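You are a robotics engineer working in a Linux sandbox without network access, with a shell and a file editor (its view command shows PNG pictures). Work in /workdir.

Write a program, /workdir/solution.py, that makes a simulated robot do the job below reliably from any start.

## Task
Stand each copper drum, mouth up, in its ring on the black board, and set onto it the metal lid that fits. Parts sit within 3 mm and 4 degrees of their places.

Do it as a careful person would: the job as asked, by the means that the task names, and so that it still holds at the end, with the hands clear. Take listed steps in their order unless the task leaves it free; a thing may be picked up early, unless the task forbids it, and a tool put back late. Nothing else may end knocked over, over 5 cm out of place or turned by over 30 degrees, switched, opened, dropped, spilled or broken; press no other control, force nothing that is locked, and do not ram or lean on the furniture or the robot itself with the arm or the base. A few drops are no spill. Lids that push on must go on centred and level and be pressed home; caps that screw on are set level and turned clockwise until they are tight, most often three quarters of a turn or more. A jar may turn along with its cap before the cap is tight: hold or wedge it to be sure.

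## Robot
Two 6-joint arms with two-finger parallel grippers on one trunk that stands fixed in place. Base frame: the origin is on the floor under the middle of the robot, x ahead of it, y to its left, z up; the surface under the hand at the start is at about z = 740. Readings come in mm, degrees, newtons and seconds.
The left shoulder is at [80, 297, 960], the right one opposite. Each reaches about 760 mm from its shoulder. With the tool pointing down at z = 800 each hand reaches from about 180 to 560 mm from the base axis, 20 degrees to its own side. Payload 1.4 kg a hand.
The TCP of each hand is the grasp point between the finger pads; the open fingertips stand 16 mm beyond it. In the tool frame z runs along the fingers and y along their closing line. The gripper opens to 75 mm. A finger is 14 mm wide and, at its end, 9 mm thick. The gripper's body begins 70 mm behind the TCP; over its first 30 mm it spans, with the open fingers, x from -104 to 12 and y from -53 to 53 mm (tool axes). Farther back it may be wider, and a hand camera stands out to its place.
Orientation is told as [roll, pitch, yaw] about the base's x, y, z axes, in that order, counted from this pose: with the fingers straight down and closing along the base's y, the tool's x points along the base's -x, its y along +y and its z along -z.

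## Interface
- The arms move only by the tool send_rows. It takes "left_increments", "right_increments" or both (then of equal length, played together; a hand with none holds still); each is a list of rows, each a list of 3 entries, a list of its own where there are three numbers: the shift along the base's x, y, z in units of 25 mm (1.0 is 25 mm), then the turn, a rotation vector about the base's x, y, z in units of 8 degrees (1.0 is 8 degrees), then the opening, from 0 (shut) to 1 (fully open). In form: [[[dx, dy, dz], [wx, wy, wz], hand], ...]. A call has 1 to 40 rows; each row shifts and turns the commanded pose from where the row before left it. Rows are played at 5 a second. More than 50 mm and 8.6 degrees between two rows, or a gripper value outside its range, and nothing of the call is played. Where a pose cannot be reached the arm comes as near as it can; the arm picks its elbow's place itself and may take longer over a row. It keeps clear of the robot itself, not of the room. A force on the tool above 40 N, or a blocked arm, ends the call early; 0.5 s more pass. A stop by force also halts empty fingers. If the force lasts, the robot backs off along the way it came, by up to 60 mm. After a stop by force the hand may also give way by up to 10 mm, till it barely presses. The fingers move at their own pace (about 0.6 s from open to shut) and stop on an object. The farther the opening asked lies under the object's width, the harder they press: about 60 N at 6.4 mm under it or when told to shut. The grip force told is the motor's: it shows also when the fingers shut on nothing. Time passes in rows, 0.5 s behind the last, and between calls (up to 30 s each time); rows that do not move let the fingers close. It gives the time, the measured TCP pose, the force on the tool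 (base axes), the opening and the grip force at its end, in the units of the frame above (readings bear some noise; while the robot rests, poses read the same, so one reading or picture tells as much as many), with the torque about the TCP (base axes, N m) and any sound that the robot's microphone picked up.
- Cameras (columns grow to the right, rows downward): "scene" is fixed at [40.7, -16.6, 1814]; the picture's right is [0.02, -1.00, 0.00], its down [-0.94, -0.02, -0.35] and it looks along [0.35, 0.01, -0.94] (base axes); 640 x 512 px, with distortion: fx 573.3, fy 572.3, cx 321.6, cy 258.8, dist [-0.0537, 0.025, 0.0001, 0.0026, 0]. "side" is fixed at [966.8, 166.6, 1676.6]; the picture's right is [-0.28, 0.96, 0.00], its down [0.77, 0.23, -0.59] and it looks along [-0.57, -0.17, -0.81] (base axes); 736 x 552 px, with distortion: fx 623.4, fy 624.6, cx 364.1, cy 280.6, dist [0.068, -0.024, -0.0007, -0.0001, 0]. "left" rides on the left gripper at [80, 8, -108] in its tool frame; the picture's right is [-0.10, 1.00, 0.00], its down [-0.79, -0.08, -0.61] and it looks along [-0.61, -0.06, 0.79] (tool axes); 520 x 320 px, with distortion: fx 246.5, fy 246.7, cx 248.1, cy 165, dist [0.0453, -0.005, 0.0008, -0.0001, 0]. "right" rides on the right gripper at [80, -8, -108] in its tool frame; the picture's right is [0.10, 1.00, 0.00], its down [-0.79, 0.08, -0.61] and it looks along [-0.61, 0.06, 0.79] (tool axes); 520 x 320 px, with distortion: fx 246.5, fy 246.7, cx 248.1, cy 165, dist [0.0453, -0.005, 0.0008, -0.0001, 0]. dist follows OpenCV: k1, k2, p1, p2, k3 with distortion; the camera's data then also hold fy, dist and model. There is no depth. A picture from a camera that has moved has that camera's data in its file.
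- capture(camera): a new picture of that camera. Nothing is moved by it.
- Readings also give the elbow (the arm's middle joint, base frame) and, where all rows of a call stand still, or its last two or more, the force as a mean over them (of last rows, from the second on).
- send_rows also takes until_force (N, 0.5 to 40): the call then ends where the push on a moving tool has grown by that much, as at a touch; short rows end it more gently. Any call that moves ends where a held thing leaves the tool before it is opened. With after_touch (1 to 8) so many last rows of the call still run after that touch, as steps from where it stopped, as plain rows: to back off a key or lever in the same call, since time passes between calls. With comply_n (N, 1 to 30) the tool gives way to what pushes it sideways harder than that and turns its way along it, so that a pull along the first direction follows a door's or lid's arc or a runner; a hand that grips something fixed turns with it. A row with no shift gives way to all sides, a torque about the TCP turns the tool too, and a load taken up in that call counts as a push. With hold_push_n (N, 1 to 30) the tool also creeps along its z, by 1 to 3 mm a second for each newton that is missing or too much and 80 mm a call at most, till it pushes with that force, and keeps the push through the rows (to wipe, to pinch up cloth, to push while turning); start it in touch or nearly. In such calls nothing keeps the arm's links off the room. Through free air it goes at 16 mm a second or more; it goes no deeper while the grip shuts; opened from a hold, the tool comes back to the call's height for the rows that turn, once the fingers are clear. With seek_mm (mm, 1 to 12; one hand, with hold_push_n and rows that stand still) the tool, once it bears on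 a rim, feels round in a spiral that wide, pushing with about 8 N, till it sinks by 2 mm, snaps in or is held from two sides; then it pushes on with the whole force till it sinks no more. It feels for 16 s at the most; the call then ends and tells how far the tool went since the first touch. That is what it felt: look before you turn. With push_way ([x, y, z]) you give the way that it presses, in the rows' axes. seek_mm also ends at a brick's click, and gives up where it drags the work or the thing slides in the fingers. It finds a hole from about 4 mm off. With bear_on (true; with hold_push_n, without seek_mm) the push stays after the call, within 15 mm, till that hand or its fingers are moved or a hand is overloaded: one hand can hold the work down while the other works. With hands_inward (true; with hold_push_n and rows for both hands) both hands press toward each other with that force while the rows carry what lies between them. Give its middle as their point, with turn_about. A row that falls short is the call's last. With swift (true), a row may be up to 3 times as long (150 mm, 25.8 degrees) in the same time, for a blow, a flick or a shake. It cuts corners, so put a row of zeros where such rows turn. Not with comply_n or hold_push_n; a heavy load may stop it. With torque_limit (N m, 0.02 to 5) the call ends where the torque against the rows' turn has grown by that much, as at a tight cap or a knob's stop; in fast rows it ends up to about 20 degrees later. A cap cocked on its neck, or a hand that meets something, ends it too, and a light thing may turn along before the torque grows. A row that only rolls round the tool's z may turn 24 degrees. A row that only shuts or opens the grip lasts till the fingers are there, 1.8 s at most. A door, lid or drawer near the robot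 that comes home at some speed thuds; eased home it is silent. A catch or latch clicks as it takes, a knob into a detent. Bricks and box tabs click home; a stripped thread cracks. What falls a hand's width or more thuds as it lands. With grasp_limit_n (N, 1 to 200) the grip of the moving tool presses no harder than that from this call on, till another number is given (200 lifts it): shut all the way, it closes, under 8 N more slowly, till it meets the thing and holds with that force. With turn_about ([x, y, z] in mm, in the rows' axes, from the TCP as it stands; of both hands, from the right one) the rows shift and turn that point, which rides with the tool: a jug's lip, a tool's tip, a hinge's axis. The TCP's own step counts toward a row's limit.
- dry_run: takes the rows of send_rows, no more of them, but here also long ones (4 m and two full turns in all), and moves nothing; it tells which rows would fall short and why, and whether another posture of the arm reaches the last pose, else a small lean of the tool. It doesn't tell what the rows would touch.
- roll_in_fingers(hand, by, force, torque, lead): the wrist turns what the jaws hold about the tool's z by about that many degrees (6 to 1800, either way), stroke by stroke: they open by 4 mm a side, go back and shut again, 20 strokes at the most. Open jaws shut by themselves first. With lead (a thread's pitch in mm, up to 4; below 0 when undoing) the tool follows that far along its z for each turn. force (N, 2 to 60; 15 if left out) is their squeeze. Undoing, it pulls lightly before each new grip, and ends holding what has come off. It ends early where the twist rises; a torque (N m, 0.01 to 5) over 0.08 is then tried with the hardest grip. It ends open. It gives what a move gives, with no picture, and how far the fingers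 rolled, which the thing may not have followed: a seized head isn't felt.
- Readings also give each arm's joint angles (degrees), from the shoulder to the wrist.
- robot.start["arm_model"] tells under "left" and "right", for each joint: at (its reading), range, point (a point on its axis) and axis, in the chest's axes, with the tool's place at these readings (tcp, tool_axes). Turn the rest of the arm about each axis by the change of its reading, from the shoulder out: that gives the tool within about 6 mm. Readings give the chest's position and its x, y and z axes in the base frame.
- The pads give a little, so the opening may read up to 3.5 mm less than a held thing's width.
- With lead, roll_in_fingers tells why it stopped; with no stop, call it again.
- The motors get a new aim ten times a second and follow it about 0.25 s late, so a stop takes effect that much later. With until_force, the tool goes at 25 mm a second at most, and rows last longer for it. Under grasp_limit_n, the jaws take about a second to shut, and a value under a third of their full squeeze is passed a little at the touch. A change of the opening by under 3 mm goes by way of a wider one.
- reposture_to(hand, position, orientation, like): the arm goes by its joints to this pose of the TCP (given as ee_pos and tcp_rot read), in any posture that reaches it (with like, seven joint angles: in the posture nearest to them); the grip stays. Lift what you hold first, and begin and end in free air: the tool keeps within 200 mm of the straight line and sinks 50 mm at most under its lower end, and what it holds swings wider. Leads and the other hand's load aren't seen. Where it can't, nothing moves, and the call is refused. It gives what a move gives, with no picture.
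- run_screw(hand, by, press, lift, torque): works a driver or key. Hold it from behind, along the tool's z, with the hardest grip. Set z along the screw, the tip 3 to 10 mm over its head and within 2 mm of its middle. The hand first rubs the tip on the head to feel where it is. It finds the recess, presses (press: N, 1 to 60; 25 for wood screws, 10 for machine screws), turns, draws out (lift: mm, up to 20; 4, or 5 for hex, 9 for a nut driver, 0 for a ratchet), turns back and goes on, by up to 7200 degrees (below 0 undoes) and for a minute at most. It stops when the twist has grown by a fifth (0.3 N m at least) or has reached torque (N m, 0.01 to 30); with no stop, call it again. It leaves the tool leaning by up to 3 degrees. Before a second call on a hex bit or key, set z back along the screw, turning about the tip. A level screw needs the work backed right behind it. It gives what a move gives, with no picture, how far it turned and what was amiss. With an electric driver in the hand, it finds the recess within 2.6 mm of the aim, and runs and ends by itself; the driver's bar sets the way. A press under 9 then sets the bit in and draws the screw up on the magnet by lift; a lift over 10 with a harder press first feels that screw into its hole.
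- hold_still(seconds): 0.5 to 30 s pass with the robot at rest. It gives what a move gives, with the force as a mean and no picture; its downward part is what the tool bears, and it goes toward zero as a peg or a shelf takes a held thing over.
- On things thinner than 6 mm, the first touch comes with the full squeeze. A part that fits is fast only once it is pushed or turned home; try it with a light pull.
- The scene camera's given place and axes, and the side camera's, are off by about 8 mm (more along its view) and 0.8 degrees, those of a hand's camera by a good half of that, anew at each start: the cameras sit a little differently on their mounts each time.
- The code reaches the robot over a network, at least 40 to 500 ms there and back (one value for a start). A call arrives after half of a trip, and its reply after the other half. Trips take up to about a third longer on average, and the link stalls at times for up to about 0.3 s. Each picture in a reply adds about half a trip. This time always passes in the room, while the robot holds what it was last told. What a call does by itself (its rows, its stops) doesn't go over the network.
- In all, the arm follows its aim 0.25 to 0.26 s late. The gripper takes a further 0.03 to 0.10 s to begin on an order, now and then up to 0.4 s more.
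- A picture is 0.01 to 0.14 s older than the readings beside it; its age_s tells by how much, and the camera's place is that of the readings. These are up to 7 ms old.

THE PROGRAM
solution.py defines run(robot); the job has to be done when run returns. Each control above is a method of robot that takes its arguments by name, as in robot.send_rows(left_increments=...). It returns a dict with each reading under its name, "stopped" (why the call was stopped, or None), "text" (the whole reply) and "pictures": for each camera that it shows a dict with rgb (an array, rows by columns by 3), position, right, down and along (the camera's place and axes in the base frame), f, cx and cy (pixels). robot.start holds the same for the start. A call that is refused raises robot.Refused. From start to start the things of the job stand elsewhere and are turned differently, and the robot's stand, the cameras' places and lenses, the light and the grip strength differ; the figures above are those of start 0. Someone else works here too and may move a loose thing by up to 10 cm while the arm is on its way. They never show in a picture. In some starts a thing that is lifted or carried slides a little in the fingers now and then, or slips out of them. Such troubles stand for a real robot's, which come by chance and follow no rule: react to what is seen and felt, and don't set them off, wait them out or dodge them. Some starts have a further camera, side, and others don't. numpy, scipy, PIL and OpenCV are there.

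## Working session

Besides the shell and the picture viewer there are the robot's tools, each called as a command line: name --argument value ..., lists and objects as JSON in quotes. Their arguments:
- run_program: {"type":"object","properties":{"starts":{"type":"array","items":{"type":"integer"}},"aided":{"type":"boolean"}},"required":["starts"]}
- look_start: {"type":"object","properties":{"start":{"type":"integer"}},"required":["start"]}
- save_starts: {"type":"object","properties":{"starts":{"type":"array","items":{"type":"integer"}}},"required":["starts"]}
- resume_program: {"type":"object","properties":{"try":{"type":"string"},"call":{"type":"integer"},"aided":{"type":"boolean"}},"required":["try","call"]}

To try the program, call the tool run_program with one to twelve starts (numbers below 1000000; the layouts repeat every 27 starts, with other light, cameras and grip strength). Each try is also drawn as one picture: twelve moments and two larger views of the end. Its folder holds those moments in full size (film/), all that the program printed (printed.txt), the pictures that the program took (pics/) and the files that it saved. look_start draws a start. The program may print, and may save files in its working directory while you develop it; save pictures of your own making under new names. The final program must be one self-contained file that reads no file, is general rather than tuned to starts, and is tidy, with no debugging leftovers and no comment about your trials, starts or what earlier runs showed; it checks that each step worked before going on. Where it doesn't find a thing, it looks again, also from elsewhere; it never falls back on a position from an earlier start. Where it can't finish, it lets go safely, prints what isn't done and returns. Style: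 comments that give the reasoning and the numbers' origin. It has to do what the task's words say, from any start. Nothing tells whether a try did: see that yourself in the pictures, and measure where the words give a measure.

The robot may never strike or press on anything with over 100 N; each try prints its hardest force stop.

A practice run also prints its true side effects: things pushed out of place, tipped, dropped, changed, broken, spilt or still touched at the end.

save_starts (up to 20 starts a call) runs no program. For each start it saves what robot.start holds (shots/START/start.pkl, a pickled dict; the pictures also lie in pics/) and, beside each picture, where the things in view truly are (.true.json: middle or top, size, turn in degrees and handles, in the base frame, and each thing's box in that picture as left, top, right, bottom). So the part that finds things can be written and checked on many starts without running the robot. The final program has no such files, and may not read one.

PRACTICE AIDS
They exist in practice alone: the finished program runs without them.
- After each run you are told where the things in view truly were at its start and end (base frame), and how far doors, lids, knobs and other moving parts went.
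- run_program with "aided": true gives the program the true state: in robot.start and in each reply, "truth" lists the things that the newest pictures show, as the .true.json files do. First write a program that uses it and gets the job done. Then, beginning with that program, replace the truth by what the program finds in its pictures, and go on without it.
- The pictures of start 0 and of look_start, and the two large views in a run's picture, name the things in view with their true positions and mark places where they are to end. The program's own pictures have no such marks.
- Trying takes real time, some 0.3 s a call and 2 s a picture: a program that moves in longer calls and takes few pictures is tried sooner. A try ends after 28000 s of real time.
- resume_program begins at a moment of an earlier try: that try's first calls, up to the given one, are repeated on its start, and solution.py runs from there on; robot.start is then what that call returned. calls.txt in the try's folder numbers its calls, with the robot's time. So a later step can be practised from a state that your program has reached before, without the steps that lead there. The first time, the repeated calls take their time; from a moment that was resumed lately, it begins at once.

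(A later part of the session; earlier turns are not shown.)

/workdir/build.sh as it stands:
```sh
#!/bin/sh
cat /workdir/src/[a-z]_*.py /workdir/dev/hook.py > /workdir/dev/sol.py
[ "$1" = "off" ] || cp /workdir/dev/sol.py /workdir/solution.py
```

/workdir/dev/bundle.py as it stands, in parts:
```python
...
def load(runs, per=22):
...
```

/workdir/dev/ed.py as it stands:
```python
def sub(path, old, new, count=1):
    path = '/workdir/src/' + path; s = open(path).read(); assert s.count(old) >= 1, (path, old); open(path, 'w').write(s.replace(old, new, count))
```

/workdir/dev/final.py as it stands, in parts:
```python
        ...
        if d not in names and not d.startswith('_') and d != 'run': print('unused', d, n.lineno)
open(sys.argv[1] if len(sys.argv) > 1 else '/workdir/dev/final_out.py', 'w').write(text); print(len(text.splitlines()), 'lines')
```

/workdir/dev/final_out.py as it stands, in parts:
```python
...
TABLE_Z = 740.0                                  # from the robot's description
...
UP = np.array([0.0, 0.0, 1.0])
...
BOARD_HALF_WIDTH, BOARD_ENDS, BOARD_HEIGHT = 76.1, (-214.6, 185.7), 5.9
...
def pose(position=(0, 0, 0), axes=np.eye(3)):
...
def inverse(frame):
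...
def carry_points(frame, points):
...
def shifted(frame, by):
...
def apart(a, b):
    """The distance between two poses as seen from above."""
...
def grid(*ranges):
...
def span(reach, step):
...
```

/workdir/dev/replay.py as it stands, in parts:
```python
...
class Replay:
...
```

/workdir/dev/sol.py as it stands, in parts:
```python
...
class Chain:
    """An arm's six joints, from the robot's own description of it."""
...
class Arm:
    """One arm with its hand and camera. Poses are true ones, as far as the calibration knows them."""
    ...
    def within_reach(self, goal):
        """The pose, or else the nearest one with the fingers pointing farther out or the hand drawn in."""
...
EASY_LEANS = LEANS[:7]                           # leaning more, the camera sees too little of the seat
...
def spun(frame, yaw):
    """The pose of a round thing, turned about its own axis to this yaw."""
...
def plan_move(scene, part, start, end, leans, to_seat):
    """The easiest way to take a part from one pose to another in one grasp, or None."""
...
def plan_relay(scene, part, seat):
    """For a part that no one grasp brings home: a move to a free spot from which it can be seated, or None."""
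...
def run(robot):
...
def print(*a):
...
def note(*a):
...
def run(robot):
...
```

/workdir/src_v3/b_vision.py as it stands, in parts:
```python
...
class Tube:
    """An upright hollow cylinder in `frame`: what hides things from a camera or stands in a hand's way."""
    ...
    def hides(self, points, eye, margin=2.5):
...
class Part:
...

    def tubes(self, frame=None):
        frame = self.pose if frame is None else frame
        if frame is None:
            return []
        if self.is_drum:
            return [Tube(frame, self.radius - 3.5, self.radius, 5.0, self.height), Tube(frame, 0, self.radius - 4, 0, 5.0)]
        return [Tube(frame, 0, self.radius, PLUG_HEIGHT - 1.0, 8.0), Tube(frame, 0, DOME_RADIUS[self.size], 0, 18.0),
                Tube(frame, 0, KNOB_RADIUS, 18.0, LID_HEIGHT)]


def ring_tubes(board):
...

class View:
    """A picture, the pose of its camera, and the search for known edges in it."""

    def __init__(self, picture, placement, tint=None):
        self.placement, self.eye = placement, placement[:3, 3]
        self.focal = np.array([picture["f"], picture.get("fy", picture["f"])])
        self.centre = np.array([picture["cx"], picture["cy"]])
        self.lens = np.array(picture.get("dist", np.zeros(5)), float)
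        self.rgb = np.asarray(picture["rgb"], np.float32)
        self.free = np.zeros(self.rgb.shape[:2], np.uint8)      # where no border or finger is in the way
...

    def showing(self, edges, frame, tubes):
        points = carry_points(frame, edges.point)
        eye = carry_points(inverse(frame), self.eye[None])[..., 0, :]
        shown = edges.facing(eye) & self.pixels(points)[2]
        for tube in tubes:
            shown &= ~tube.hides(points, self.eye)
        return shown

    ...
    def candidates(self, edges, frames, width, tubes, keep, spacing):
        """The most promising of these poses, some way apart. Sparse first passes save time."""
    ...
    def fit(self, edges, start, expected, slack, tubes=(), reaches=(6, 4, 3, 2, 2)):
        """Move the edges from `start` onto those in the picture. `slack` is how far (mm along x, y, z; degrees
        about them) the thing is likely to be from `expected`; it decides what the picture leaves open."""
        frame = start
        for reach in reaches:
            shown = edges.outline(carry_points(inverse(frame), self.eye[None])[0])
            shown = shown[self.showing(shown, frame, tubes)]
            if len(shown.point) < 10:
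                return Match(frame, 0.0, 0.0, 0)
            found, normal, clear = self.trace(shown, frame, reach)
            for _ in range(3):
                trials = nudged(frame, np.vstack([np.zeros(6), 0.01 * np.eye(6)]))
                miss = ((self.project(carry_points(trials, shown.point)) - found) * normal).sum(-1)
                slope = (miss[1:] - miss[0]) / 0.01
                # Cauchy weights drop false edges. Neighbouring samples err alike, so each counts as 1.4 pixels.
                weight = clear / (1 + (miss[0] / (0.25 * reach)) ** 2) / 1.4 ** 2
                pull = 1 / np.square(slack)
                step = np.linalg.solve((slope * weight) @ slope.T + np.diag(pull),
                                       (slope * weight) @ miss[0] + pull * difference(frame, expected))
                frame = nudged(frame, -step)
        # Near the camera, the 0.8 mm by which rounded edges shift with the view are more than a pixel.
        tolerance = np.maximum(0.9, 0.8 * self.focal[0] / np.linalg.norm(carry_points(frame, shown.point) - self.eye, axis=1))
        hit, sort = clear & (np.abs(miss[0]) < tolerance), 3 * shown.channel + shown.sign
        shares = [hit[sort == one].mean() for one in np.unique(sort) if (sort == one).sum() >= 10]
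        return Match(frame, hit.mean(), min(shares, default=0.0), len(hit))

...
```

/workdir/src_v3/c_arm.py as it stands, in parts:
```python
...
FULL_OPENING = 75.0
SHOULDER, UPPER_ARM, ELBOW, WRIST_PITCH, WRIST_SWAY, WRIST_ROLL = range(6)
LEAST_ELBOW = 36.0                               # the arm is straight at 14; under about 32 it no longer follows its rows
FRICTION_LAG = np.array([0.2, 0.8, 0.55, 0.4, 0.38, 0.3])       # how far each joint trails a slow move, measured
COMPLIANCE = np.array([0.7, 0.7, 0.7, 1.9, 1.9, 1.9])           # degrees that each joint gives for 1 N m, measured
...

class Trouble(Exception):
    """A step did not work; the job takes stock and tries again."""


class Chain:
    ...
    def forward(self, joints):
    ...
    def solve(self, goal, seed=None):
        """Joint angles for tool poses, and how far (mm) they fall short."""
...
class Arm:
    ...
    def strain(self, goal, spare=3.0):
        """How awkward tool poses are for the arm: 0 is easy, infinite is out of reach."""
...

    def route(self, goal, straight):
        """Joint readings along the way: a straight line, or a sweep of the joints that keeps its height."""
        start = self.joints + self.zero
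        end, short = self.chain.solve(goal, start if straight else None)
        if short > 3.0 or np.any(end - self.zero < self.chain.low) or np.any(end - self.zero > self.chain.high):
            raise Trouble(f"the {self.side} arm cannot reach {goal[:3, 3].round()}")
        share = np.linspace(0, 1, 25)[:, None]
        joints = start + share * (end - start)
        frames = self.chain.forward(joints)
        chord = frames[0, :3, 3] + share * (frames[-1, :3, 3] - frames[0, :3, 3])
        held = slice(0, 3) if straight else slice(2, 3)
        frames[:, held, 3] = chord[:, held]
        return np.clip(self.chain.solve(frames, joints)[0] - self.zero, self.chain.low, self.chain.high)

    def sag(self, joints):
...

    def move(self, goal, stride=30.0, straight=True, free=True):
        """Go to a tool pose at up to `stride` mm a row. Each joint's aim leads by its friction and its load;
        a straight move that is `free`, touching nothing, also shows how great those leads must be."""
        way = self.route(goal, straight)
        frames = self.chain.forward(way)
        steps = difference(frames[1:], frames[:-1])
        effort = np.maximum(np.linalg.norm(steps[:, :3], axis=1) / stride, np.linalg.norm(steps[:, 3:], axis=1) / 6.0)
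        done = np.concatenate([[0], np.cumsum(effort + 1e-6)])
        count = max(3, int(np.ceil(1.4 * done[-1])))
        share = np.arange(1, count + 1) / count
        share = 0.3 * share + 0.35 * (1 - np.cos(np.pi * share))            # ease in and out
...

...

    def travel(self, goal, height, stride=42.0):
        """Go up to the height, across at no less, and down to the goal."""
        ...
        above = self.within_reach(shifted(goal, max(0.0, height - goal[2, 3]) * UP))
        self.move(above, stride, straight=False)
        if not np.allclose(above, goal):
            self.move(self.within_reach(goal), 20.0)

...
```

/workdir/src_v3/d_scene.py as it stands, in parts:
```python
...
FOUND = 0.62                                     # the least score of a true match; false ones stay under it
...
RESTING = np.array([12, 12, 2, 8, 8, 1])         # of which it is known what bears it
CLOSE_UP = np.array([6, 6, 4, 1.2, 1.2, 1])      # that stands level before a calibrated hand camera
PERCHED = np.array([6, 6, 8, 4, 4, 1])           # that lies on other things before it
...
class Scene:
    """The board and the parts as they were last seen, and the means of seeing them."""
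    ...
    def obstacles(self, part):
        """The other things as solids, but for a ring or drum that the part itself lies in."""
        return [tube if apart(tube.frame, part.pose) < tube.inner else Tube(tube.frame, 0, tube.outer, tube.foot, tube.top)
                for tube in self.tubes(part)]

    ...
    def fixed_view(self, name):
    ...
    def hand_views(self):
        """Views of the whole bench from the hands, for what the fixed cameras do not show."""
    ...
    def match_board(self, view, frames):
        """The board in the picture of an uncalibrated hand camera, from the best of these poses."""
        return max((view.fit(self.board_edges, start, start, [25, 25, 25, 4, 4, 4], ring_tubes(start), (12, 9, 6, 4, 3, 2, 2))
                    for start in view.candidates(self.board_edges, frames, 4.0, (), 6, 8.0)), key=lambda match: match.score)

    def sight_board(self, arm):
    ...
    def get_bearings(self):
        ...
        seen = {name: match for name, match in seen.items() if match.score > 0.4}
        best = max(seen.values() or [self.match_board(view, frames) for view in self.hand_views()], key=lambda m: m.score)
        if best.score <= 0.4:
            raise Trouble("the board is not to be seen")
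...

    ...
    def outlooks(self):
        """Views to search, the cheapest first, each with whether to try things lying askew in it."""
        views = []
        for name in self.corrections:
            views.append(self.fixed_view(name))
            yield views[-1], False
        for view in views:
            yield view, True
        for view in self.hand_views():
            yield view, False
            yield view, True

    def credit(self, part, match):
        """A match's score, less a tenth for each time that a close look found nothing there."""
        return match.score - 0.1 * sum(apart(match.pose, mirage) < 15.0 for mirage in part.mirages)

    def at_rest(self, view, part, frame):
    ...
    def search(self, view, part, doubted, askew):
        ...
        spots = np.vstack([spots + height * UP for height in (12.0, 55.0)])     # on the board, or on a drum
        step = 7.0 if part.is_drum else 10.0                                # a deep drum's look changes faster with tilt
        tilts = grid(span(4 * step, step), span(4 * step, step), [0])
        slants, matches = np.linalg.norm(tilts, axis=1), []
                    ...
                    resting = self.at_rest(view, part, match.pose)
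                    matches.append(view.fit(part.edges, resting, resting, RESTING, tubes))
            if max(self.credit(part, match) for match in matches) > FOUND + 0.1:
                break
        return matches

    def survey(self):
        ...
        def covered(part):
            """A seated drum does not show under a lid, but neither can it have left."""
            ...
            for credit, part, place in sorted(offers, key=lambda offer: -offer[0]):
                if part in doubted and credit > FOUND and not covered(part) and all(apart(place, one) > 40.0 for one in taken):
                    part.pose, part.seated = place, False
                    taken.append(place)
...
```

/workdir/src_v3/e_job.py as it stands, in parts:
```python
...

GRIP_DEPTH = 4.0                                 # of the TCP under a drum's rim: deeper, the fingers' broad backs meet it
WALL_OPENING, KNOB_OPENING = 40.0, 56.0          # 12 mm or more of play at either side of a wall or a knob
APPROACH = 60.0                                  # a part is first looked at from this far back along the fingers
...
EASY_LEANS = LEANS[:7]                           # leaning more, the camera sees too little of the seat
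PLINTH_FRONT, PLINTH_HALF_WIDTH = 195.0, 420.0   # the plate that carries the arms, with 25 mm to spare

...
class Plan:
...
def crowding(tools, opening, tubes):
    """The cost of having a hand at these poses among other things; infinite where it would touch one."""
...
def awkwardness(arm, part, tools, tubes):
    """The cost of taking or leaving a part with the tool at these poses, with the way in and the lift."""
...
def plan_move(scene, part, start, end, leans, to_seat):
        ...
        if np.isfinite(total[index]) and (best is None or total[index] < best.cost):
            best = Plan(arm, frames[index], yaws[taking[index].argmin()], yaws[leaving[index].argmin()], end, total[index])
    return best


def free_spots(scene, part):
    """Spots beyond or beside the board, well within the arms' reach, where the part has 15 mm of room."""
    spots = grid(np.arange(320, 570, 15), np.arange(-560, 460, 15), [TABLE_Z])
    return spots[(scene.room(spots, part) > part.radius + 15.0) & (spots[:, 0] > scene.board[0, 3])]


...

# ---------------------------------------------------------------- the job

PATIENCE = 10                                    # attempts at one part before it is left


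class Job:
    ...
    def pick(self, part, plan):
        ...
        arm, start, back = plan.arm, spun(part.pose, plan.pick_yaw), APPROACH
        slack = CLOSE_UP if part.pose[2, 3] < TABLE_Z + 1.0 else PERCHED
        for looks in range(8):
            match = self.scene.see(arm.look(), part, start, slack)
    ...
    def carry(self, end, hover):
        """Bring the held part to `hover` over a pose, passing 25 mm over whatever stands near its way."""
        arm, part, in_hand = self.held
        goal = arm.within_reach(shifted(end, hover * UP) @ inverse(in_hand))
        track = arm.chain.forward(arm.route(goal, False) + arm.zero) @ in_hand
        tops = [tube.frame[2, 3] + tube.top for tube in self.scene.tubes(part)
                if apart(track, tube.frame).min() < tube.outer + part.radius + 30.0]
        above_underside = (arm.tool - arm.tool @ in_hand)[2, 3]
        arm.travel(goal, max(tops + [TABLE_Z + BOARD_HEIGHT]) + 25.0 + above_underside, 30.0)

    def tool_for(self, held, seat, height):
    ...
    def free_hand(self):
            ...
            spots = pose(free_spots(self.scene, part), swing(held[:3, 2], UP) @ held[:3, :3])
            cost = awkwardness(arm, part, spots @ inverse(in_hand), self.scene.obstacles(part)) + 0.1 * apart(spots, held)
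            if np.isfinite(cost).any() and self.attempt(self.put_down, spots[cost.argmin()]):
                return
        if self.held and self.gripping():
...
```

```bash
cd /workdir && cat > /tmp/e.py <<'EOF'
import sys; sys.path.insert(0, '/workdir/dev')
from ed import sub
# vision tidy
sub('b_vision.py', '''            return [Tube(frame, self.radius - 3.5, self.radius, 5.0, self.height), Tube(frame, 0, self.radius - 4, 0, 5.0)]
''', '''            return [Tube(frame, self.radius - 3.5, self.radius, 5.0, self.height),
                    Tube(frame, 0, self.radius - 4.0, 0, 5.0)]
''')
sub('b_vision.py', '''        tolerance = np.maximum(0.9, 0.8 * self.focal[0] / np.linalg.norm(carry_points(frame, shown.point) - self.eye, axis=1))
''', '''        distance = np.linalg.norm(carry_points(frame, shown.point) - self.eye, axis=1)
        tolerance = np.maximum(0.9, 0.8 * self.focal[0] / distance)
''')
sub('b_vision.py', '''    def tubes(self, frame=None):
''', '''    def doubts(self, frame):
        """How often a close look did not find the part at about this place."""
        return sum(apart(frame, mirage) < 15.0 for mirage in self.mirages)

    def tubes(self, frame=None):
''')
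# arm tidy
sub('c_arm.py', '''SHOULDER, UPPER_ARM, ELBOW, WRIST_PITCH, WRIST_SWAY, WRIST_ROLL = range(6)
LEAST_ELBOW = 36.0                               # the arm is straight at 14; under about 32 it no longer follows its rows
''', '''SHOULDER, ELBOW, WRIST_PITCH, WRIST_ROLL = 0, 2, 3, 5           # of the six joints, counted from the trunk
LEAST_ELBOW = 36.0                               # the arm is straight at 14, and follows its rows badly under 32
''')
# scene
sub('d_scene.py', '''        return [tube if apart(tube.frame, part.pose) < tube.inner else Tube(tube.frame, 0, tube.outer, tube.foot, tube.top)
''', '''        return [tube if apart(tube.frame, part.pose) < tube.inner else replace(tube, inner=0.0)
''')
sub('d_scene.py', '''        return max((view.fit(self.board_edges, start, start, [25, 25, 25, 4, 4, 4], ring_tubes(start), (12, 9, 6, 4, 3, 2, 2))
                    for start in view.candidates(self.board_edges, frames, 4.0, (), 6, 8.0)), key=lambda match: match.score)
''', '''        slack, reaches = [25, 25, 25, 4, 4, 4], (12, 9, 6, 4, 3, 2, 2)
        return best_of(view.fit(self.board_edges, start, start, slack, ring_tubes(start), reaches)
                       for start in view.candidates(self.board_edges, frames, 4.0, (), 6, 8.0))
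''')
sub('d_scene.py', '''        best = max(seen.values() or [self.match_board(view, frames) for view in self.hand_views()], key=lambda m: m.score)
''', '''        best = best_of(seen.values() or [self.match_board(view, frames) for view in self.hand_views()])
''')
sub('b_vision.py', '''class View:
''', '''def best_of(matches):
    return max(matches, key=lambda match: match.score)


class View:
''')
sub('d_scene.py', '''        return match.score - 0.1 * sum(apart(match.pose, mirage) < 15.0 for mirage in part.mirages)
''', '''        return match.score - 0.1 * part.doubts(match.pose)
''')
sub('d_scene.py', '''        step = 7.0 if part.is_drum else 10.0                                # a deep drum's look changes faster with tilt
''', '''        # A lid that shows in full has nothing on it: a match in front of it would be made of its edges.
        lids = [tube for lid in self.lids if lid not in doubted for tube in lid.tubes()]
        spots = spots[~view.before(spots, lids)]
        step = 7.0 if part.is_drum else 10.0                                # a deep drum's look changes faster
''')
sub('d_scene.py', '''                    matches.append(view.fit(part.edges, resting, resting, RESTING, tubes))
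            if max(self.credit(part, match) for match in matches) > FOUND + 0.1:
''', '''                    match = view.fit(part.edges, resting, resting, RESTING, tubes)
                    if not view.before(match.pose[:3, 3] + part.height / 4 * match.pose[None, :3, 2], lids)[0]:
                        matches.append(match)
            if any(self.credit(part, match) > FOUND + 0.1 for match in matches):
''')
sub('b_vision.py', '''    def showing(self, edges, frame, tubes):
''', '''    def before(self, points, tubes):
        """Whether the line of sight through each point meets one of the tubes on its way to the table."""
        sight = points - self.eye
        ends = self.eye + sight * (TABLE_Z - self.eye[2]) / sight[:, 2:]
        return np.any([np.zeros(len(points), bool)] + [tube.hides(ends, self.eye) for tube in tubes], 0)

    def showing(self, edges, frame, tubes):
''')
sub('d_scene.py', '''                if part in doubted and credit > FOUND and not covered(part) and all(apart(place, one) > 40.0 for one in taken):
''', '''                vacant = all(apart(place, other) > 40.0 for other in taken)
                if part in doubted and credit > FOUND and vacant and not covered(part):
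''')
# job
sub('e_job.py', '''GRIP_DEPTH = 4.0                                 # of the TCP under a drum's rim: deeper, the fingers' broad backs meet it
''', '''GRIP_DEPTH = 4.0                                 # of the TCP under a rim: deeper, the fingers' broad backs meet it
''')
sub('e_job.py', '''            best = Plan(arm, frames[index], yaws[taking[index].argmin()], yaws[leaving[index].argmin()], end, total[index])
''', '''            pick_yaw, put_yaw = yaws[taking[index].argmin()], yaws[leaving[index].argmin()]
            best = Plan(arm, frames[index], pick_yaw, put_yaw, end, total[index])
''')
sub('e_job.py', '''            cost = awkwardness(arm, part, spots @ inverse(in_hand), self.scene.obstacles(part)) + 0.1 * apart(spots, held)
''', '''            cost = awkwardness(arm, part, spots @ inverse(in_hand), self.scene.obstacles(part))
            cost += 0.1 * apart(spots, held)
''')
sub('e_job.py', '''        slack = CLOSE_UP if part.pose[2, 3] < TABLE_Z + 1.0 else PERCHED
''', '''        # From afar, a part that leans on something by a few degrees passes for a level one.
        slack = CLOSE_UP if part.pose[2, 3] < TABLE_Z + 1.0 and not part.doubts(part.pose) else PERCHED
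''')
EOF
python3 /tmp/e.py && ./build.sh && python3 dev/final.py; sed -n 1,40p dev/harv2.py; cat dev/ov.py | head -30
```

```text
1369 lines
"""harv2.py RUN... : replay, keep every fixed view with the scene's state after the survey -> RUN/fixed.pkl"""
import sys, pickle, types, io, contextlib, numpy as np
sys.path.insert(0, '/workdir/dev')
from replay import Replay, Done
def harvest(run):
    mod = types.ModuleType('sol_replay'); sys.modules['sol_replay'] = mod
    exec(compile(open(run + '/solution.py').read(), 'solution.py', 'exec'), mod.__dict__)
    V = mod.View; init = V.__init__; out = []; cur = []
    def i2(self, picture, *a, **k): init(self, picture, *a, **k); self.picture = picture
    V.__init__ = i2
    fv = mod.Scene.fixed_view; sv = mod.Scene.survey
    def f2(self, name):
        v = fv(self, name); cur.append(dict(file=v.picture['file'], cam={k: x for k, x in v.picture.items() if k != 'rgb'}, placement=v.placement, tint=v.tint, free=np.packbits(v.free), call=mod._REC.n)); return v
    def s2(self):
        cur.clear(); sv(self)
        for c in cur: out.append(dict(c, board=self.board, parts={p.name: (p.pose, p.seated) for p in self.parts}))
    mod.Scene.fixed_view, mod.Scene.survey = f2, s2
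    with contextlib.redirect_stdout(io.StringIO()):
        try: mod.run(Replay(run))
        except Done as e: print('done', e, file=sys.stderr)
    pickle.dump(out, open(run + '/fixed.pkl', 'wb')); return out
for r in sys.argv[1:]: print(r, len(harvest(r)))
import sys, pickle, os; sys.path.insert(0, '/workdir/dev')
from sol import *
import replay
def fits(run):
    return pickle.load(open(run + '/fits.pkl', 'rb')) if os.path.exists(run + '/fits.pkl') else replay.harvest(run)
def view_of(f):
    rgb = cv2.imread(f['file'])[..., ::-1]; v = View({**f['cam'], 'rgb': rgb}, f['placement'], f['tint'])
    v.free = np.unpackbits(f['free'])[:rgb.shape[0] * rgb.shape[1]].reshape(rgb.shape[:2]); return v
def edges_of(f):
    if f['name'] == 'board': return board_edges()
    s, k = f['name'].split(); return Part(k, SIZES.index(s)).edges
def draw(f, frame=None, S=3, v=None, e=None):
    v = v or view_of(f); e = e or edges_of(f); frame = f['pose'] if frame is None else frame
    e = e.outline(carry_points(inverse(frame), v.eye[None])[0]); e = e[v.showing(e, frame, [Tube(*t) for t in f['tubes']])]
    img = cv2.resize(cv2.imread(f['file']), None, fx=S, fy=S, interpolation=cv2.INTER_CUBIC)
    P = v.project(carry_points(frame, e.point))
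    if not len(P): return img
    found, n, clear = v.trace(e, frame, 2); ok = clear & (np.abs(((P - found) * n).sum(1)) < .9)
    for p, o, c in zip(P, ok, clear):
        cv2.circle(img, tuple(np.rint((p + .5) * S * 4 - 2).astype(int)), 6, (0, 255, 0) if o else (0, 255, 255) if c else (0, 0, 255), -1, cv2.LINE_AA, 2)
    lo = np.maximum((P.min(0) - 22) * S, 0).astype(int); hi = ((P.max(0) + 22) * S).astype(int)
    img = img[lo[1]:hi[1], lo[0]:hi[0]].copy()
    cv2.putText(img, f"{f['call']} {f['name']} {f['score']:.2f}", (3, 14), 0, .5, (255, 255, 0), 1)
    return img
def sheet(imgs, path, cols=3, w=520, h=440):
    cells = []
    for im in imgs:
        k = min(w / im.shape[1], h / im.shape[0]); im = cv2.resize(im, None, fx=k, fy=k, interpolation=cv2.INTER_AREA)
        c = np.zeros((h, w, 3), np.uint8); c[:im.shape[0], :im.shape[1]] = im[:h, :w]; cells.append(c)
    while len(cells) % cols: cells.append(np.zeros((h, w, 3), np.uint8))
```

```bash
cd /workdir && cat > dev/rp.py <<'EOF'
"""rp.py RUN : replays a log through dev/sol.py and prints its notes"""
import sys, time; sys.path.insert(0, '/workdir/dev')
import sol
from replay import Replay, Done
try: sol.run(Replay(sys.argv[1]))
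except Done as e: print('done', e)
EOF
export OMP_NUM_THREADS=1
(timeout 560 python3 -u dev/rp.py runs/014_start201 > /tmp/r201.txt 2>&1 &  timeout 560 python3 -u dev/rp.py runs/014_start205 > /tmp/r205.txt 2>&1; wait)
for f in /tmp/r201.txt /tmp/r205.txt; do echo == $f; grep -E "found|did not work|done|cpu|Error|see large lid" $f | tail -n +7 | cut -c1-140 ; tail -3 $f | cut -c1-150; done
```

```text
== /tmp/r201.txt
A step did not work: the small drum is not to be seen in the hand.
A step did not work: the small drum is not to be seen in the hand.
[ 56 p 20]   found small drum 0.91 [356.1 105.5 740. ] 0.0
A step did not work: the large drum is not to be seen in the hand.
[137 p 49]   found large drum 0.93 [ 465.8 -219.5  753.5] 10.75
[175 p 61]   see large lid 0.92 1.0 120 [ 0.2 -2.4  1.5 -0.6  0.2 -0. ]
[180 p 62]   see large lid 0.91 1.0 106 [-0.5 -2.3  1.1 -0.6  0.2 -0. ]
[183 p 63]   see large lid 0.91 1.0 103 [ 0.5  2.6 -0.8 -0.1  0.   0. ]
[185 p 64]   see large lid 0.91 1.0 104 [ 0.6  0.5  0.9 -0.1 -0.1  0. ]
A step did not work: the small lid is not to be seen in the hand.
[260 p 88]   found small lid 0.63 [339.3 -38.2 770.1] 22.58
cpu 120.681437776
done call 262: send_rows
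[260 p 88] PLAN small lid left [339.3 -38.2 770.1] [ 0.  0. 41.] lean 0 -100.0 -10.0 19.6 [331.6 -33.8 793. ] True
cpu 120.681437776
done call 262: send_rows
== /tmp/r205.txt
A step did not work: the medium drum is not to be seen in the hand.
[ 81 p 27]   found medium drum 0.78 [520.  57. 740.] 0.0
A step did not work: the medium drum is not to be seen in the hand.
[102 p 34]   found medium drum 0.66 [451.  -63.6 781.6] 58.34
cpu 106.794950873
done call 105: send_rows
[104 p 34]       mv l [466.3  37.3 905. ] len 606.15 err [-329.6  499.    97.1   25.9  -99.6 -137.5] F [0.5, 2.4, 0.4]
cpu 106.794950873
done call 105: send_rows
```

```bash
cd /workdir && grep -hE " see small lid" runs/014_start201/notes.txt runs/014_start205/notes.txt | cut -c1-100 | tail -32; echo; cat runs/01[1-4]_*/notes.txt 2>/dev/null | grep -E " see " | awk '{for(i=1;i<=NF;i++) if($i=="see"){print $(i+3), $(i+4), $(i+1), $(i+2)}}' | sort -n | awk '$2>=0.5' | head -30; ls runs/013_start18
```

```text
[241 p 82]   see small lid 0.93 1.0 141 [ 8.2 -5.9  1.7 -0.4 -0.2  0. ]
[244 p 83]   see small lid 0.93 1.0 127 [-0.2 -1.4 -0.3 -0.1  0.  -0. ]
[246 p 84]   see small lid 0.91 1.0 105 [ 0.4 -0.1  0.2 -0.  -0.1  0. ]
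[262 p 89]   see small lid 0.13 0.16 139 [-15.3 -10.3  -0.5  -0.2  -0.9   0. ]
[268 p 92]   see small lid 0.43 0.46 141 [  6.3  -7.5 -26.7  -9.1 -10.1  -0.1]
[274 p 95]   see small lid 0.1 0.13 141 [-15.3  15.2   3.6  -1.    0.2  -0. ]
[280 p 98]   see small lid 0.16 0.17 140 [ -7.7  -7.1 -13.8  -0.    0.2   0. ]
[286 p101]   see small lid 0.9 0.96 141 [-19.1  23.2  -9.4   2.4 -10.8  -0.8]
[288 p102]   see small lid 0.93 1.0 132 [-5.7  3.5 -7.9  1.1 -0.5  0. ]
[290 p103]   see small lid 0.92 1.0 122 [-1.2  0.4 -1.6  0.1  0.1  0. ]
[292 p104]   see small lid 0.86 0.96 102 [-0.4  0.6 -4.1 -0.2  0.4  0. ]
[295 p105]   see small lid 0.88 0.98 100 [ 0.8 -0.2 -0.1  0.  -0.3 -0. ]
[305 p108]   see small lid 0.26 0.38 128 [-17.9  16.4 -21.7   9.8   9.2   0. ]
[319 p114]   see small lid 0.06 0.07 140 [-1.1 -0.2 -0.6 -0.   0.5 -0. ]
[325 p117]   see small lid 0.05 0.05 140 [-0.2 -2.   0.4  0.1  0.2  0. ]
[339 p123]   see small lid 0.14 0.2 135 [  0.1  18.4 -14.8   0.5   0.7   0. ]
[313 p102]   see small lid 0.93 1.0 141 [ 2.1  0.7  0.2 -0.3 -0.3 -0. ]
[315 p103]   see small lid 0.93 1.0 125 [-0.1  0.5  0.  -0.1 -0.1  0. ]
[317 p104]   see small lid 0.91 1.0 102 [ 0.1  0.2  0.2 -0.  -0.1  0. ]
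[333 p109]   see small lid 0.08 0.11 140 [-2.5  3.7  0.6  0.1 -0.5  0. ]
[339 p112]   see small lid 0.23 0.26 140 [ -1.5 -13.5 -18.7  -1.1  -1.2  -0.1]
[345 p115]   see small lid 0.17 0.2 128 [-15.6  -9.3 -16.1  -0.9   2.4   0. ]
[351 p118]   see small lid 0.12 0.14 140 [-13.6   9.   13.7  -0.4  -0.6  -0. ]
[365 p124]   see small lid 0.14 0.17 141 [-11.6  16.6  -3.2   1.3   0.9  -0. ]
[379 p130]   see small lid 0.14 0.17 138 [ -6.6 -12.7   8.8   0.9   0.1  -0. ]
[393 p136]   see small lid 0.15 0.2 138 [ 7.5 -4.9 19.3  1.5 -0.5  0. ]
[407 p142]   see small lid 0.13 0.14 125 [-14.4   7.4  -0.    0.3   1.3  -0. ]

0.44 0.52 large lid
0.51 0.74 medium drum
0.6 0.75 medium drum
0.61 0.73 medium drum
0.62 0.81 medium drum
0.63 0.73 large lid
0.65 0.78 medium drum
0.66 0.78 large drum
0.66 0.78 large lid
0.66 0.82 medium drum
0.68 0.8 medium drum
0.68 0.8 medium drum
0.68 0.8 medium drum
0.69 0.78 medium drum
0.69 0.8 medium drum
0.69 0.82 large lid
0.7 0.82 large drum
0.7 0.87 medium drum
0.71 0.82 medium drum
0.71 0.82 medium drum
0.71 0.83 small drum
0.71 0.83 small drum
0.71 1.0 medium drum
0.72 0.83 large drum
0.72 0.83 medium drum
0.72 0.84 medium drum
0.73 0.82 large drum
0.73 0.84 medium drum
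0.73 0.85 medium drum
0.73 0.87 large drum
calls.txt
film
film.png
log.pkl
pics
plays.pkl
printed.txt
solution.py
```

```bash
cd /workdir && cat > /tmp/e.py <<'EOF'
import sys; sys.path.insert(0, '/workdir/dev')
from ed import sub
sub('d_scene.py', '''        views = []
        for name in self.corrections:
            views.append(self.fixed_view(name))
            yield views[-1], False
        for view in views:
            yield view, True
        for view in self.hand_views():
            yield view, False
            yield view, True
''', '''        for source in (map(self.fixed_view, self.corrections), self.hand_views()):
            views = []
            for view in source:
                views.append(view)
                yield view, False
            for view in views:
                yield view, True
''')
EOF
python3 /tmp/e.py; cat > dev/noside.py <<'EOF'

# ======== practice test: without the side camera
_si = Scene.__init__
def _si2(self, *a):
    _si(self, *a); self.corrections.pop('side', None)
Scene.__init__ = _si2
EOF
cat > dev/blind.py <<'EOF'

# ======== practice test: the fixed cameras show nothing
_fv = Scene.fixed_view
def _fv2(self, name):
    v = _fv(self, name); v.free[:] = 0; return v
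Scene.fixed_view = _fv2
EOF
./build.sh && cat dev/noside.py >> solution.py; cat dev/events.sh dev/brief.sh
```

```text
#!/bin/sh
for r in "$@"; do echo "== $r"; grep -E "did not work|FORCED|found|Traceback|Error|Not in" $(ls $r/notes.txt $r/printed.txt 2>/dev/null | head -1) | awk '!(/found/ && NR<=6)' | cut -c1-110; done
#!/bin/sh
# brief.sh RUN... : the events of runs
for r in "$@"; do echo "== $r"; grep -E "PLAN|did not work|STOPPED|INSPECT|calibrated|mount|Not in place|All drums|Traceback|Error|EXTRA" $(ls $r/notes.txt $r/printed.txt 2>/dev/null | head -1) | cut -c1-170; done
```

run_program --starts '[210,211,212,213,214,215]' --aided true

```text
start 210: the program ran to its end; ended at 389 s after 249 calls; force stops 0; side effects: none; picture: runs/015_start210/film.png
truly, at the start (base frame, mm): small sample drum middle [330.0, 79.0, 766.0], turned 34.0 degrees; small sample lid middle [529.0, -298.0, 764.0], turned -92.0 degrees; medium sample drum middle [459.0, 158.0, 770.0], turned 38.0 degrees; medium sample lid middle [360.0, -600.0, 764.0], turned -63.0 degrees; large sample drum middle [540.0, -140.0, 774.0], turned -90.0 degrees; large sample lid middle [501.0, -500.0, 764.0], turned -119.0 degrees
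truly, at the end (base frame, mm): small sample drum middle [373.0, -73.0, 774.0], turned 2.0 degrees; small sample lid middle [373.0, -72.0, 817.0], turned -135.0 degrees; medium sample drum middle [374.0, -195.0, 778.0], turned 29.0 degrees; medium sample lid middle [373.0, -195.0, 825.0], turned -2.0 degrees; large sample drum middle [372.0, -336.0, 782.0], turned -68.0 degrees; large sample lid middle [373.0, -335.0, 833.0], turned -179.0 degrees
All drums stand in their rings with their lids on.
cpu 49.599642855

start 211: the program ran to its end; ended at 382 s after 216 calls; force stops 0; side effects: none; picture: runs/015_start211/film.png
truly, at the start (base frame, mm): small sample drum middle [340.0, 109.0, 766.0], turned 27.0 degrees; small sample lid middle [455.0, -307.0, 764.0], turned -92.0 degrees; medium sample drum middle [516.0, 131.0, 770.0], turned -53.0 degrees; medium sample lid middle [375.0, -562.0, 764.0], turned -152.0 degrees; large sample drum middle [470.0, -140.0, 774.0], turned -90.0 degrees; large sample lid middle [591.0, -490.0, 764.0], turned 143.0 degrees
truly, at the end (base frame, mm): small sample drum middle [303.0, -71.0, 774.0], turned 35.0 degrees; small sample lid middle [302.0, -71.0, 817.0], turned -83.0 degrees; medium sample drum middle [301.0, -195.0, 778.0], turned -75.0 degrees; medium sample lid middle [301.0, -196.0, 825.0], turned -102.0 degrees; large sample drum middle [302.0, -334.0, 782.0], turned -89.0 degrees; large sample lid middle [302.0, -334.0, 833.0], turned 52.0 degrees
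All drums stand in their rings with their lids on.
cpu 56.321649830000005

start 212: the program ran to its end; ended at 380 s after 231 calls; force stops 0; side effects: none; picture: runs/015_start212/film.png
truly, at the start (base frame, mm): small sample drum middle [349.0, 134.0, 766.0], turned 133.0 degrees; small sample lid middle [529.0, -282.0, 764.0], turned -90.0 degrees; medium sample drum middle [484.0, 64.0, 770.0], turned -25.0 degrees; medium sample lid middle [322.0, -495.0, 764.0], turned -25.0 degrees; large sample drum middle [570.0, -98.0, 774.0], turned -80.0 degrees; large sample lid middle [539.0, -528.0, 764.0], turned 76.0 degrees
truly, at the end (base frame, mm): small sample drum middle [373.0, -70.0, 774.0], turned 149.0 degrees; small sample lid middle [373.0, -71.0, 817.0], turned -130.0 degrees; medium sample drum middle [373.0, -194.0, 778.0], turned 47.0 degrees; medium sample lid middle [372.0, -195.0, 825.0], turned 24.0 degrees; large sample drum middle [373.0, -334.0, 782.0], turned -30.0 degrees; large sample lid middle [374.0, -334.0, 833.0], turned -25.0 degrees
A step did not work: the small drum is not where it was seen.
All drums stand in their rings with their lids on.
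cpu 51.279608471

start 213: the program ran to its end; ended at 365 s after 216 calls; force stops 0; side effects: none; picture: runs/015_start213/film.png
truly, at the start (base frame, mm): small sample drum middle [363.0, 142.0, 766.0], turned 45.0 degrees; small sample lid middle [507.0, -256.0, 764.0], turned -60.0 degrees; medium sample drum middle [574.0, 117.0, 770.0], turned 35.0 degrees; medium sample lid middle [359.0, -510.0, 764.0], turned -89.0 degrees; large sample drum middle [505.0, -105.0, 774.0], turned -90.0 degrees; large sample lid middle [550.0, -438.0, 764.0], turned -33.0 degrees
truly, at the end (base frame, mm): small sample drum middle [338.0, -37.0, 774.0], turned 67.0 degrees; small sample lid middle [337.0, -36.0, 817.0], turned -60.0 degrees; medium sample drum middle [336.0, -160.0, 778.0], turned 4.0 degrees; medium sample lid middle [336.0, -160.0, 825.0], turned -49.0 degrees; large sample drum middle [337.0, -300.0, 782.0], turned -78.0 degrees; large sample lid middle [337.0, -299.0, 833.0], turned 87.0 degrees
All drums stand in their rings with their lids on.
cpu 53.051641236

start 214: the program ran to its end; ended at 366 s after 206 calls; force stops 0; side effects: none; picture: runs/015_start214/film.png
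truly, at the start (base frame, mm): small sample drum middle [416.0, 269.0, 766.0], turned 8.0 degrees; small sample lid middle [494.0, -176.0, 764.0], turned -90.0 degrees; medium sample drum middle [556.0, 176.0, 770.0], turned -67.0 degrees; medium sample lid middle [323.0, -489.0, 764.0], turned -22.0 degrees; large sample drum middle [505.0, -34.0, 774.0], turned -90.0 degrees; large sample lid middle [502.0, -348.0, 764.0], turned -78.0 degrees
truly, at the end (base frame, mm): small sample drum middle [338.0, 34.0, 774.0], turned 10.0 degrees; small sample lid middle [337.0, 34.0, 817.0], turned -120.0 degrees; medium sample drum middle [338.0, -91.0, 778.0], turned -129.0 degrees; medium sample lid middle [338.0, -90.0, 825.0], turned 27.0 degrees; large sample drum middle [338.0, -228.0, 782.0], turned -49.0 degrees; large sample lid middle [338.0, -227.0, 833.0], turned -58.0 degrees
All drums stand in their rings with their lids on.
cpu 46.733516816

start 215: the program ran to its end; ended at 340 s after 208 calls; force stops 0; side effects: none; picture: runs/015_start215/film.png
truly, at the start (base frame, mm): small sample drum middle [413.0, 174.0, 766.0], turned 91.0 degrees; small sample lid middle [489.0, -237.0, 764.0], turned -82.0 degrees; medium sample drum middle [627.0, 165.0, 770.0], turned 83.0 degrees; medium sample lid middle [350.0, -501.0, 764.0], turned 108.0 degrees; large sample drum middle [505.0, -34.0, 774.0], turned -90.0 degrees; large sample lid middle [547.0, -447.0, 764.0], turned 111.0 degrees
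truly, at the end (base frame, mm): small sample drum middle [338.0, 34.0, 774.0], turned 101.0 degrees; small sample lid middle [337.0, 35.0, 817.0], turned -83.0 degrees; medium sample drum middle [336.0, -89.0, 778.0], turned 13.0 degrees; medium sample lid middle [337.0, -89.0, 825.0], turned 158.0 degrees; large sample drum middle [338.0, -229.0, 782.0], turned -58.0 degrees; large sample lid middle [337.0, -229.0, 833.0], turned 43.0 degrees
All drums stand in their rings with their lids on.
cpu 46.658670930999996
```

```bash
cd /workdir && ./build.sh && cat dev/blind.py >> solution.py
```

```text
(no output)
```

run_program --starts '[216,220]' --aided true

```text
start 216: the program ran to its end; ended at 632 s after 288 calls; force stops 0; side effects: none; picture: runs/016_start216/film.png
truly, at the start (base frame, mm): small sample drum middle [364.0, 347.0, 766.0], turned -102.0 degrees; small sample lid middle [494.0, -105.0, 764.0], turned -90.0 degrees; medium sample drum middle [527.0, 267.0, 770.0], turned 7.0 degrees; medium sample lid middle [439.0, -393.0, 764.0], turned 138.0 degrees; large sample drum middle [505.0, 37.0, 774.0], turned -90.0 degrees; large sample lid middle [569.0, -285.0, 764.0], turned -172.0 degrees
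truly, at the end (base frame, mm): small sample drum middle [338.0, 104.0, 774.0], turned -122.0 degrees; small sample lid middle [337.0, 105.0, 817.0], turned -130.0 degrees; medium sample drum middle [338.0, -20.0, 778.0], turned 19.0 degrees; medium sample lid middle [338.0, -20.0, 825.0], turned 157.0 degrees; large sample drum middle [337.0, -157.0, 782.0], turned -53.0 degrees; large sample lid middle [338.0, -157.0, 833.0], turned -52.0 degrees
A step did not work: the large drum is not where it was seen.
All drums stand in their rings with their lids on.
cpu 113.518037797

start 220: the program ran to its end; ended at 850 s after 359 calls; force stops 0; side effects: none; picture: runs/016_start220/film.png
truly, at the start (base frame, mm): small sample drum middle [369.0, 172.0, 766.0], turned 67.0 degrees; small sample lid middle [529.0, -282.0, 764.0], turned -90.0 degrees; medium sample drum middle [566.0, 95.0, 770.0], turned -40.0 degrees; medium sample lid middle [341.0, -466.0, 764.0], turned 135.0 degrees; large sample drum middle [542.0, -136.0, 774.0], turned -96.0 degrees; large sample lid middle [524.0, -490.0, 764.0], turned -45.0 degrees
truly, at the end (base frame, mm): small sample drum middle [373.0, -73.0, 774.0], turned 76.0 degrees; small sample lid middle [372.0, -72.0, 817.0], turned -50.0 degrees; medium sample drum middle [374.0, -195.0, 778.0], turned -149.0 degrees; medium sample lid middle [373.0, -196.0, 825.0], turned 175.0 degrees; large sample drum middle [373.0, -334.0, 782.0], turned -63.0 degrees; large sample lid middle [374.0, -334.0, 833.0], turned -125.0 degrees
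A step did not work: the small drum is not where it was seen.
All drums stand in their rings with their lids on.
cpu 156.097232506
```

```bash
cd /workdir && cp -r src src_v4 && cat > /tmp/e.py <<'EOF'
import sys; sys.path.insert(0, '/workdir/dev')
from ed import sub
sub('c_arm.py', '''    def route(self, goal, straight):
        """Joint readings along the way: a straight line, or a sweep of the joints that keeps its height."""
''', '''    def route(self, goal, straight, bow=np.zeros(3)):
        """Joint readings along the way: a straight line, or a sweep of the joints that keeps its height.
        Its middle may be bowed aside by a vector."""
''')
sub('c_arm.py', '''        share = np.linspace(0, 1, 25)[:, None]
        joints = start + share * (end - start)
        frames = self.chain.forward(joints)
        chord = frames[0, :3, 3] + share * (frames[-1, :3, 3] - frames[0, :3, 3])
        held = slice(0, 3) if straight else slice(2, 3)
        frames[:, held, 3] = chord[:, held]
        return np.clip(self.chain.solve(frames, joints)[0] - self.zero, self.chain.low, self.chain.high)
''', '''        joints = start + WAY * (end - start)
        frames = self.chain.forward(joints)
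        chord = frames[0, :3, 3] + WAY * (frames[-1, :3, 3] - frames[0, :3, 3])
        held = slice(0, 3) if straight else slice(2, 3)
        frames[:, held, 3] = chord[:, held]
        joints = self.chain.solve(shifted(frames, ARCH * bow), joints)[0]
        return np.clip(joints - self.zero, self.chain.low, self.chain.high)
''')
sub('c_arm.py', '''

class Trouble(Exception):''', '''WAY = np.linspace(0, 1, 25)[:, None]             # the shares of a move at which it is worked out
ARCH = 1 - np.abs(2 * WAY - 1) ** 3              # the shape of a detour: soon out, and late back


class Trouble(Exception):''')
sub('c_arm.py', '''    def move(self, goal, stride=30.0, straight=True, free=True):''', '''    def move(self, goal, stride=30.0, straight=True, free=True, bow=np.zeros(3)):''')
sub('c_arm.py', '''        way = self.route(goal, straight)
''', '''        way = self.route(goal, straight, bow)
''')
sub('c_arm.py', '''    def travel(self, goal, height, stride=42.0):''', '''    def travel(self, goal, height, stride=42.0, bow=np.zeros(3)):''')
sub('c_arm.py', '''        self.move(above, stride, straight=False)
''', '''        self.move(above, stride, straight=False, bow=bow)
''')
sub('e_job.py', '''

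# ---------------------------------------------------------------- the job
''', '''

def plan_carry(scene, arm, part, in_hand, goal):
    """The TCP's height and the bow for a carry. The part goes round other things as far as the arm reaches,
    so that the bare table would catch it, and passes 25 mm over whatever is still within 30 mm of its way."""
    across = np.cross(UP, (goal - arm.tool)[:3, 3])
    widths = span(min(180.0, 0.6 * np.linalg.norm(across)), 20.0)
    bows = np.outer(widths, across / (np.linalg.norm(across) + 1e-9))
    tools = shifted(arm.chain.forward(arm.route(goal, False) + arm.zero), ARCH * bows[:, None])
    tubes, tracks = scene.tubes(part), tools @ in_hand
    gaps = np.array([apart(tracks, tube.frame) - tube.outer - part.radius for tube in tubes])
    tops = np.array([tube.frame[2, 3] + tube.top - TABLE_Z for tube in tubes])[:, None, None]
    heights = np.where(gaps < 30.0, tops, BOARD_HEIGHT).max((0, 2)) + TABLE_Z + 25.0
    heights += (arm.tool - arm.tool @ in_hand)[2, 3]
    tools[..., 2, 3] = np.maximum(heights, goal[2, 3])[:, None]
    # The higher a thing and the more of the part is over it, the likelier that a fall overturns the part.
    cost = (tops * np.clip(0.3 - gaps / part.radius, 0, 1)).max(0).mean(1) + 0.04 * np.abs(widths)
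    x = tracks[..., 0, 3]
    astray = (x < x[0, [0, -1]].min() - 10.0) | (x > max(*x[0, [0, -1]], WORK_DEPTH))
    barred = astray | np.isinf(arm.strain(tools) + crowding(tools, 0.0, tubes))
    best = np.where(barred[:, 1:-1].any(1) & (widths != 0), np.inf, cost).argmin()
    note("  carry", widths[best], heights[best], cost[best], cost[widths == 0])
    return heights[best], bows[best]


# ---------------------------------------------------------------- the job
''')
sub('e_job.py', '''    spots = grid(np.arange(320, 570, 15), np.arange''', '''    spots = grid(np.arange(320, WORK_DEPTH, 15), np.arange''')
sub('e_job.py', '''PLINTH_FRONT, PLINTH''', '''WORK_DEPTH = 570.0                               # in x: parts are set down and carried no farther out than this
PLINTH_FRONT, PLINTH''')
sub('e_job.py', '''        """Bring the held part to `hover` over a pose, passing 25 mm over whatever stands near its way."""
''', '''        """Bring the held part to `hover` over a pose."""
''')
sub('e_job.py', '''        track = arm.chain.forward(arm.route(goal, False) + arm.zero) @ in_hand
        tops = [tube.frame[2, 3] + tube.top for tube in self.scene.tubes(part)
                if apart(track, tube.frame).min() < tube.outer + part.radius + 30.0]
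        above_underside = (arm.tool - arm.tool @ in_hand)[2, 3]
        arm.travel(goal, max(tops + [TABLE_Z + BOARD_HEIGHT]) + 25.0 + above_underside, 30.0)
''', '''        height, bow = plan_carry(self.scene, arm, part, in_hand, goal)
        arm.travel(goal, height, 30.0, bow)
''')
EOF
python3 /tmp/e.py && ./build.sh off && ls shots/0 shots/0/pics; python3 -c "
import json;print(json.dumps(json.load(open('/workdir/shots/0/pics/000_scene.true.json')))[:1500])"; ls shots | sort -n | tr '\n' ' '
```

```text
shots/0:
pics
start.pkl

shots/0/pics:
000_left.json
000_left.png
000_left.true.json
000_right.json
000_right.png
000_right.true.json
000_scene.json
000_scene.png
000_scene.true.json
000_side.json
000_side.png
000_side.true.json
{"time_s": 0.0, "things": [{"name": "small sample drum", "centre": [364.0, 347.0, 766.0], "size": [93.0, 93.0, 52.0], "yaw": -102.0, "tilt": 0, "foot_top_z": [740.0, 792.0], "box": [107, 261, 160, 308]}, {"name": "small sample lid", "centre": [494.0, -105.0, 764.0], "size": [97.0, 97.0, 49.0], "yaw": -90.0, "tilt": 0, "foot_top_z": [740.0, 789.0], "handles": [[494.0, -105.0, 781.0]], "box": [346, 209, 394, 253]}, {"name": "medium sample drum", "centre": [527.0, 267.0, 770.0], "size": [107.0, 107.0, 60.0], "yaw": 7.0, "tilt": 0, "foot_top_z": [740.0, 800.0], "box": [155, 177, 212, 235]}, {"name": "medium sample lid", "centre": [439.0, -393.0, 764.0], "size": [111.0, 111.0, 49.0], "yaw": 138.0, "tilt": 0, "foot_top_z": [740.0, 789.0], "handles": [[439.0, -393.0, 781.0]], "box": [486, 233, 532, 285]}, {"name": "large sample drum", "centre": [505.0, 37.0, 774.0], "size": [123.0, 123.0, 68.0], "yaw": -90.0, "tilt": 0, "foot_top_z": [740.0, 808.0], "box": [267, 183, 330, 250]}, {"name": "large sample lid", "centre": [569.0, -285.0, 764.0], "size":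 [127.0, 127.0, 49.0], "yaw": -172.0, "tilt": 0, "foot_top_z": [740.0, 789.0], "handles": [[569.0, -285.0, 781.0]], "box": [426, 172, 488, 227]}]}
0 1 2 3 4 5 6 7 8 9 10 11 12 13 14 15 16 17 18 19 20 21 22 23 24 25 26 27 28 29 30 31 32 33 34 35 36 37 38 39 
```

```bash
cd /workdir && cat > dev/plansim.py <<'EOF'
"""plansim.py ORDER START... : planning only; exposure of each carry with and without the bow"""
import sys, pickle, json; sys.path.insert(0, '/workdir/dev')
import sol; from sol import *
N = []
sol.note = lambda *a: N.append(a)
order = sys.argv[1]; tot = np.zeros(3)
for s in sys.argv[2:]:
    class R: start = pickle.load(open(f'/workdir/shots/{s}/start.pkl', 'rb'))
    arms = []
    for side in ('left', 'right'):
        a = Arm.__new__(Arm); a.side = side; a.chain = Chain(R.start, side); a.zero = np.zeros(6); arms.append(a)
    sc = Scene(R, arms); T = {}
    for c in ('scene', 'side'): T.update({t['name'].replace(' sample', ''): t['centre'] for t in json.load(open(f'/workdir/shots/{s}/pics/000_{c}.true.json'))['things']})
    for p in sc.parts: p.pose = pose((*T[p.name][:2], TABLE_Z))
    sc.board = shifted(sc.drums[2].pose, np.array([-167.5, -56, 0])); o = f'{s:>2}'
    for k, ch in enumerate(order):
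        p = (sc.drums if k < 3 else sc.lids)['sml'.index(ch)]
        while not p.seated:
            seat = sc.board @ sc.seat(p)
            plan = plan_move(sc, p, p.pose, seat, EASY_LEANS, True) or plan_relay(sc, p, seat)
            if plan is None: o += f' | {p.name} NONE'; break
            a = plan.arm; a.joints = a.chain.solve(a.within_reach(shifted(spun(p.pose, plan.pick_yaw) @ plan.grasp, 30 * UP)))[0]
            ih = inverse(plan.grasp); hover = 25 if plan.end is not seat else 46 if p.is_drum else 33
            goal = a.within_reach(shifted(spun(plan.end, plan.put_yaw), hover * UP) @ plan.grasp)
            plan_carry(sc, a, p, ih, goal); _, w, h, c, c0 = N[-1]; c -= .04 * abs(w)
            o += f' | {ch if k < 3 else ch.upper()}{"" if plan.end is seat else "*"} {a.side[0]} c{plan.cost:.0f} w{w:.0f} {c0[0]:.0f}>{c:.0f}'
            L = apart(p.pose, plan.end); tot += [c0[0] * L / 1000, c * L / 1000, plan.cost]
            p.pose, p.seated = pose(plan.end[:3, 3]), plan.end is seat
    print(o, flush=True)
print(order, tot / (len(sys.argv) - 2))
EOF
export OMP_NUM_THREADS=1
(python3 dev/plansim.py smllms $(seq 0 26) > /tmp/a.txt 2>&1 & python3 dev/plansim.py lmslsm $(seq 0 26) > /tmp/b.txt 2>&1; wait); cat /tmp/a.txt /tmp/b.txt
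```

```text
Traceback (most recent call last):
  File "/workdir/dev/plansim.py", line 29, in <module>
    print(o, flush=True)
    ~~~~~^^^^^^^^^^^^^^^
TypeError: print() got an unexpected keyword argument 'flush'
Traceback (most recent call last):
  File "/workdir/dev/plansim.py", line 29, in <module>
    print(o, flush=True)
    ~~~~~^^^^^^^^^^^^^^^
TypeError: print() got an unexpected keyword argument 'flush'
```

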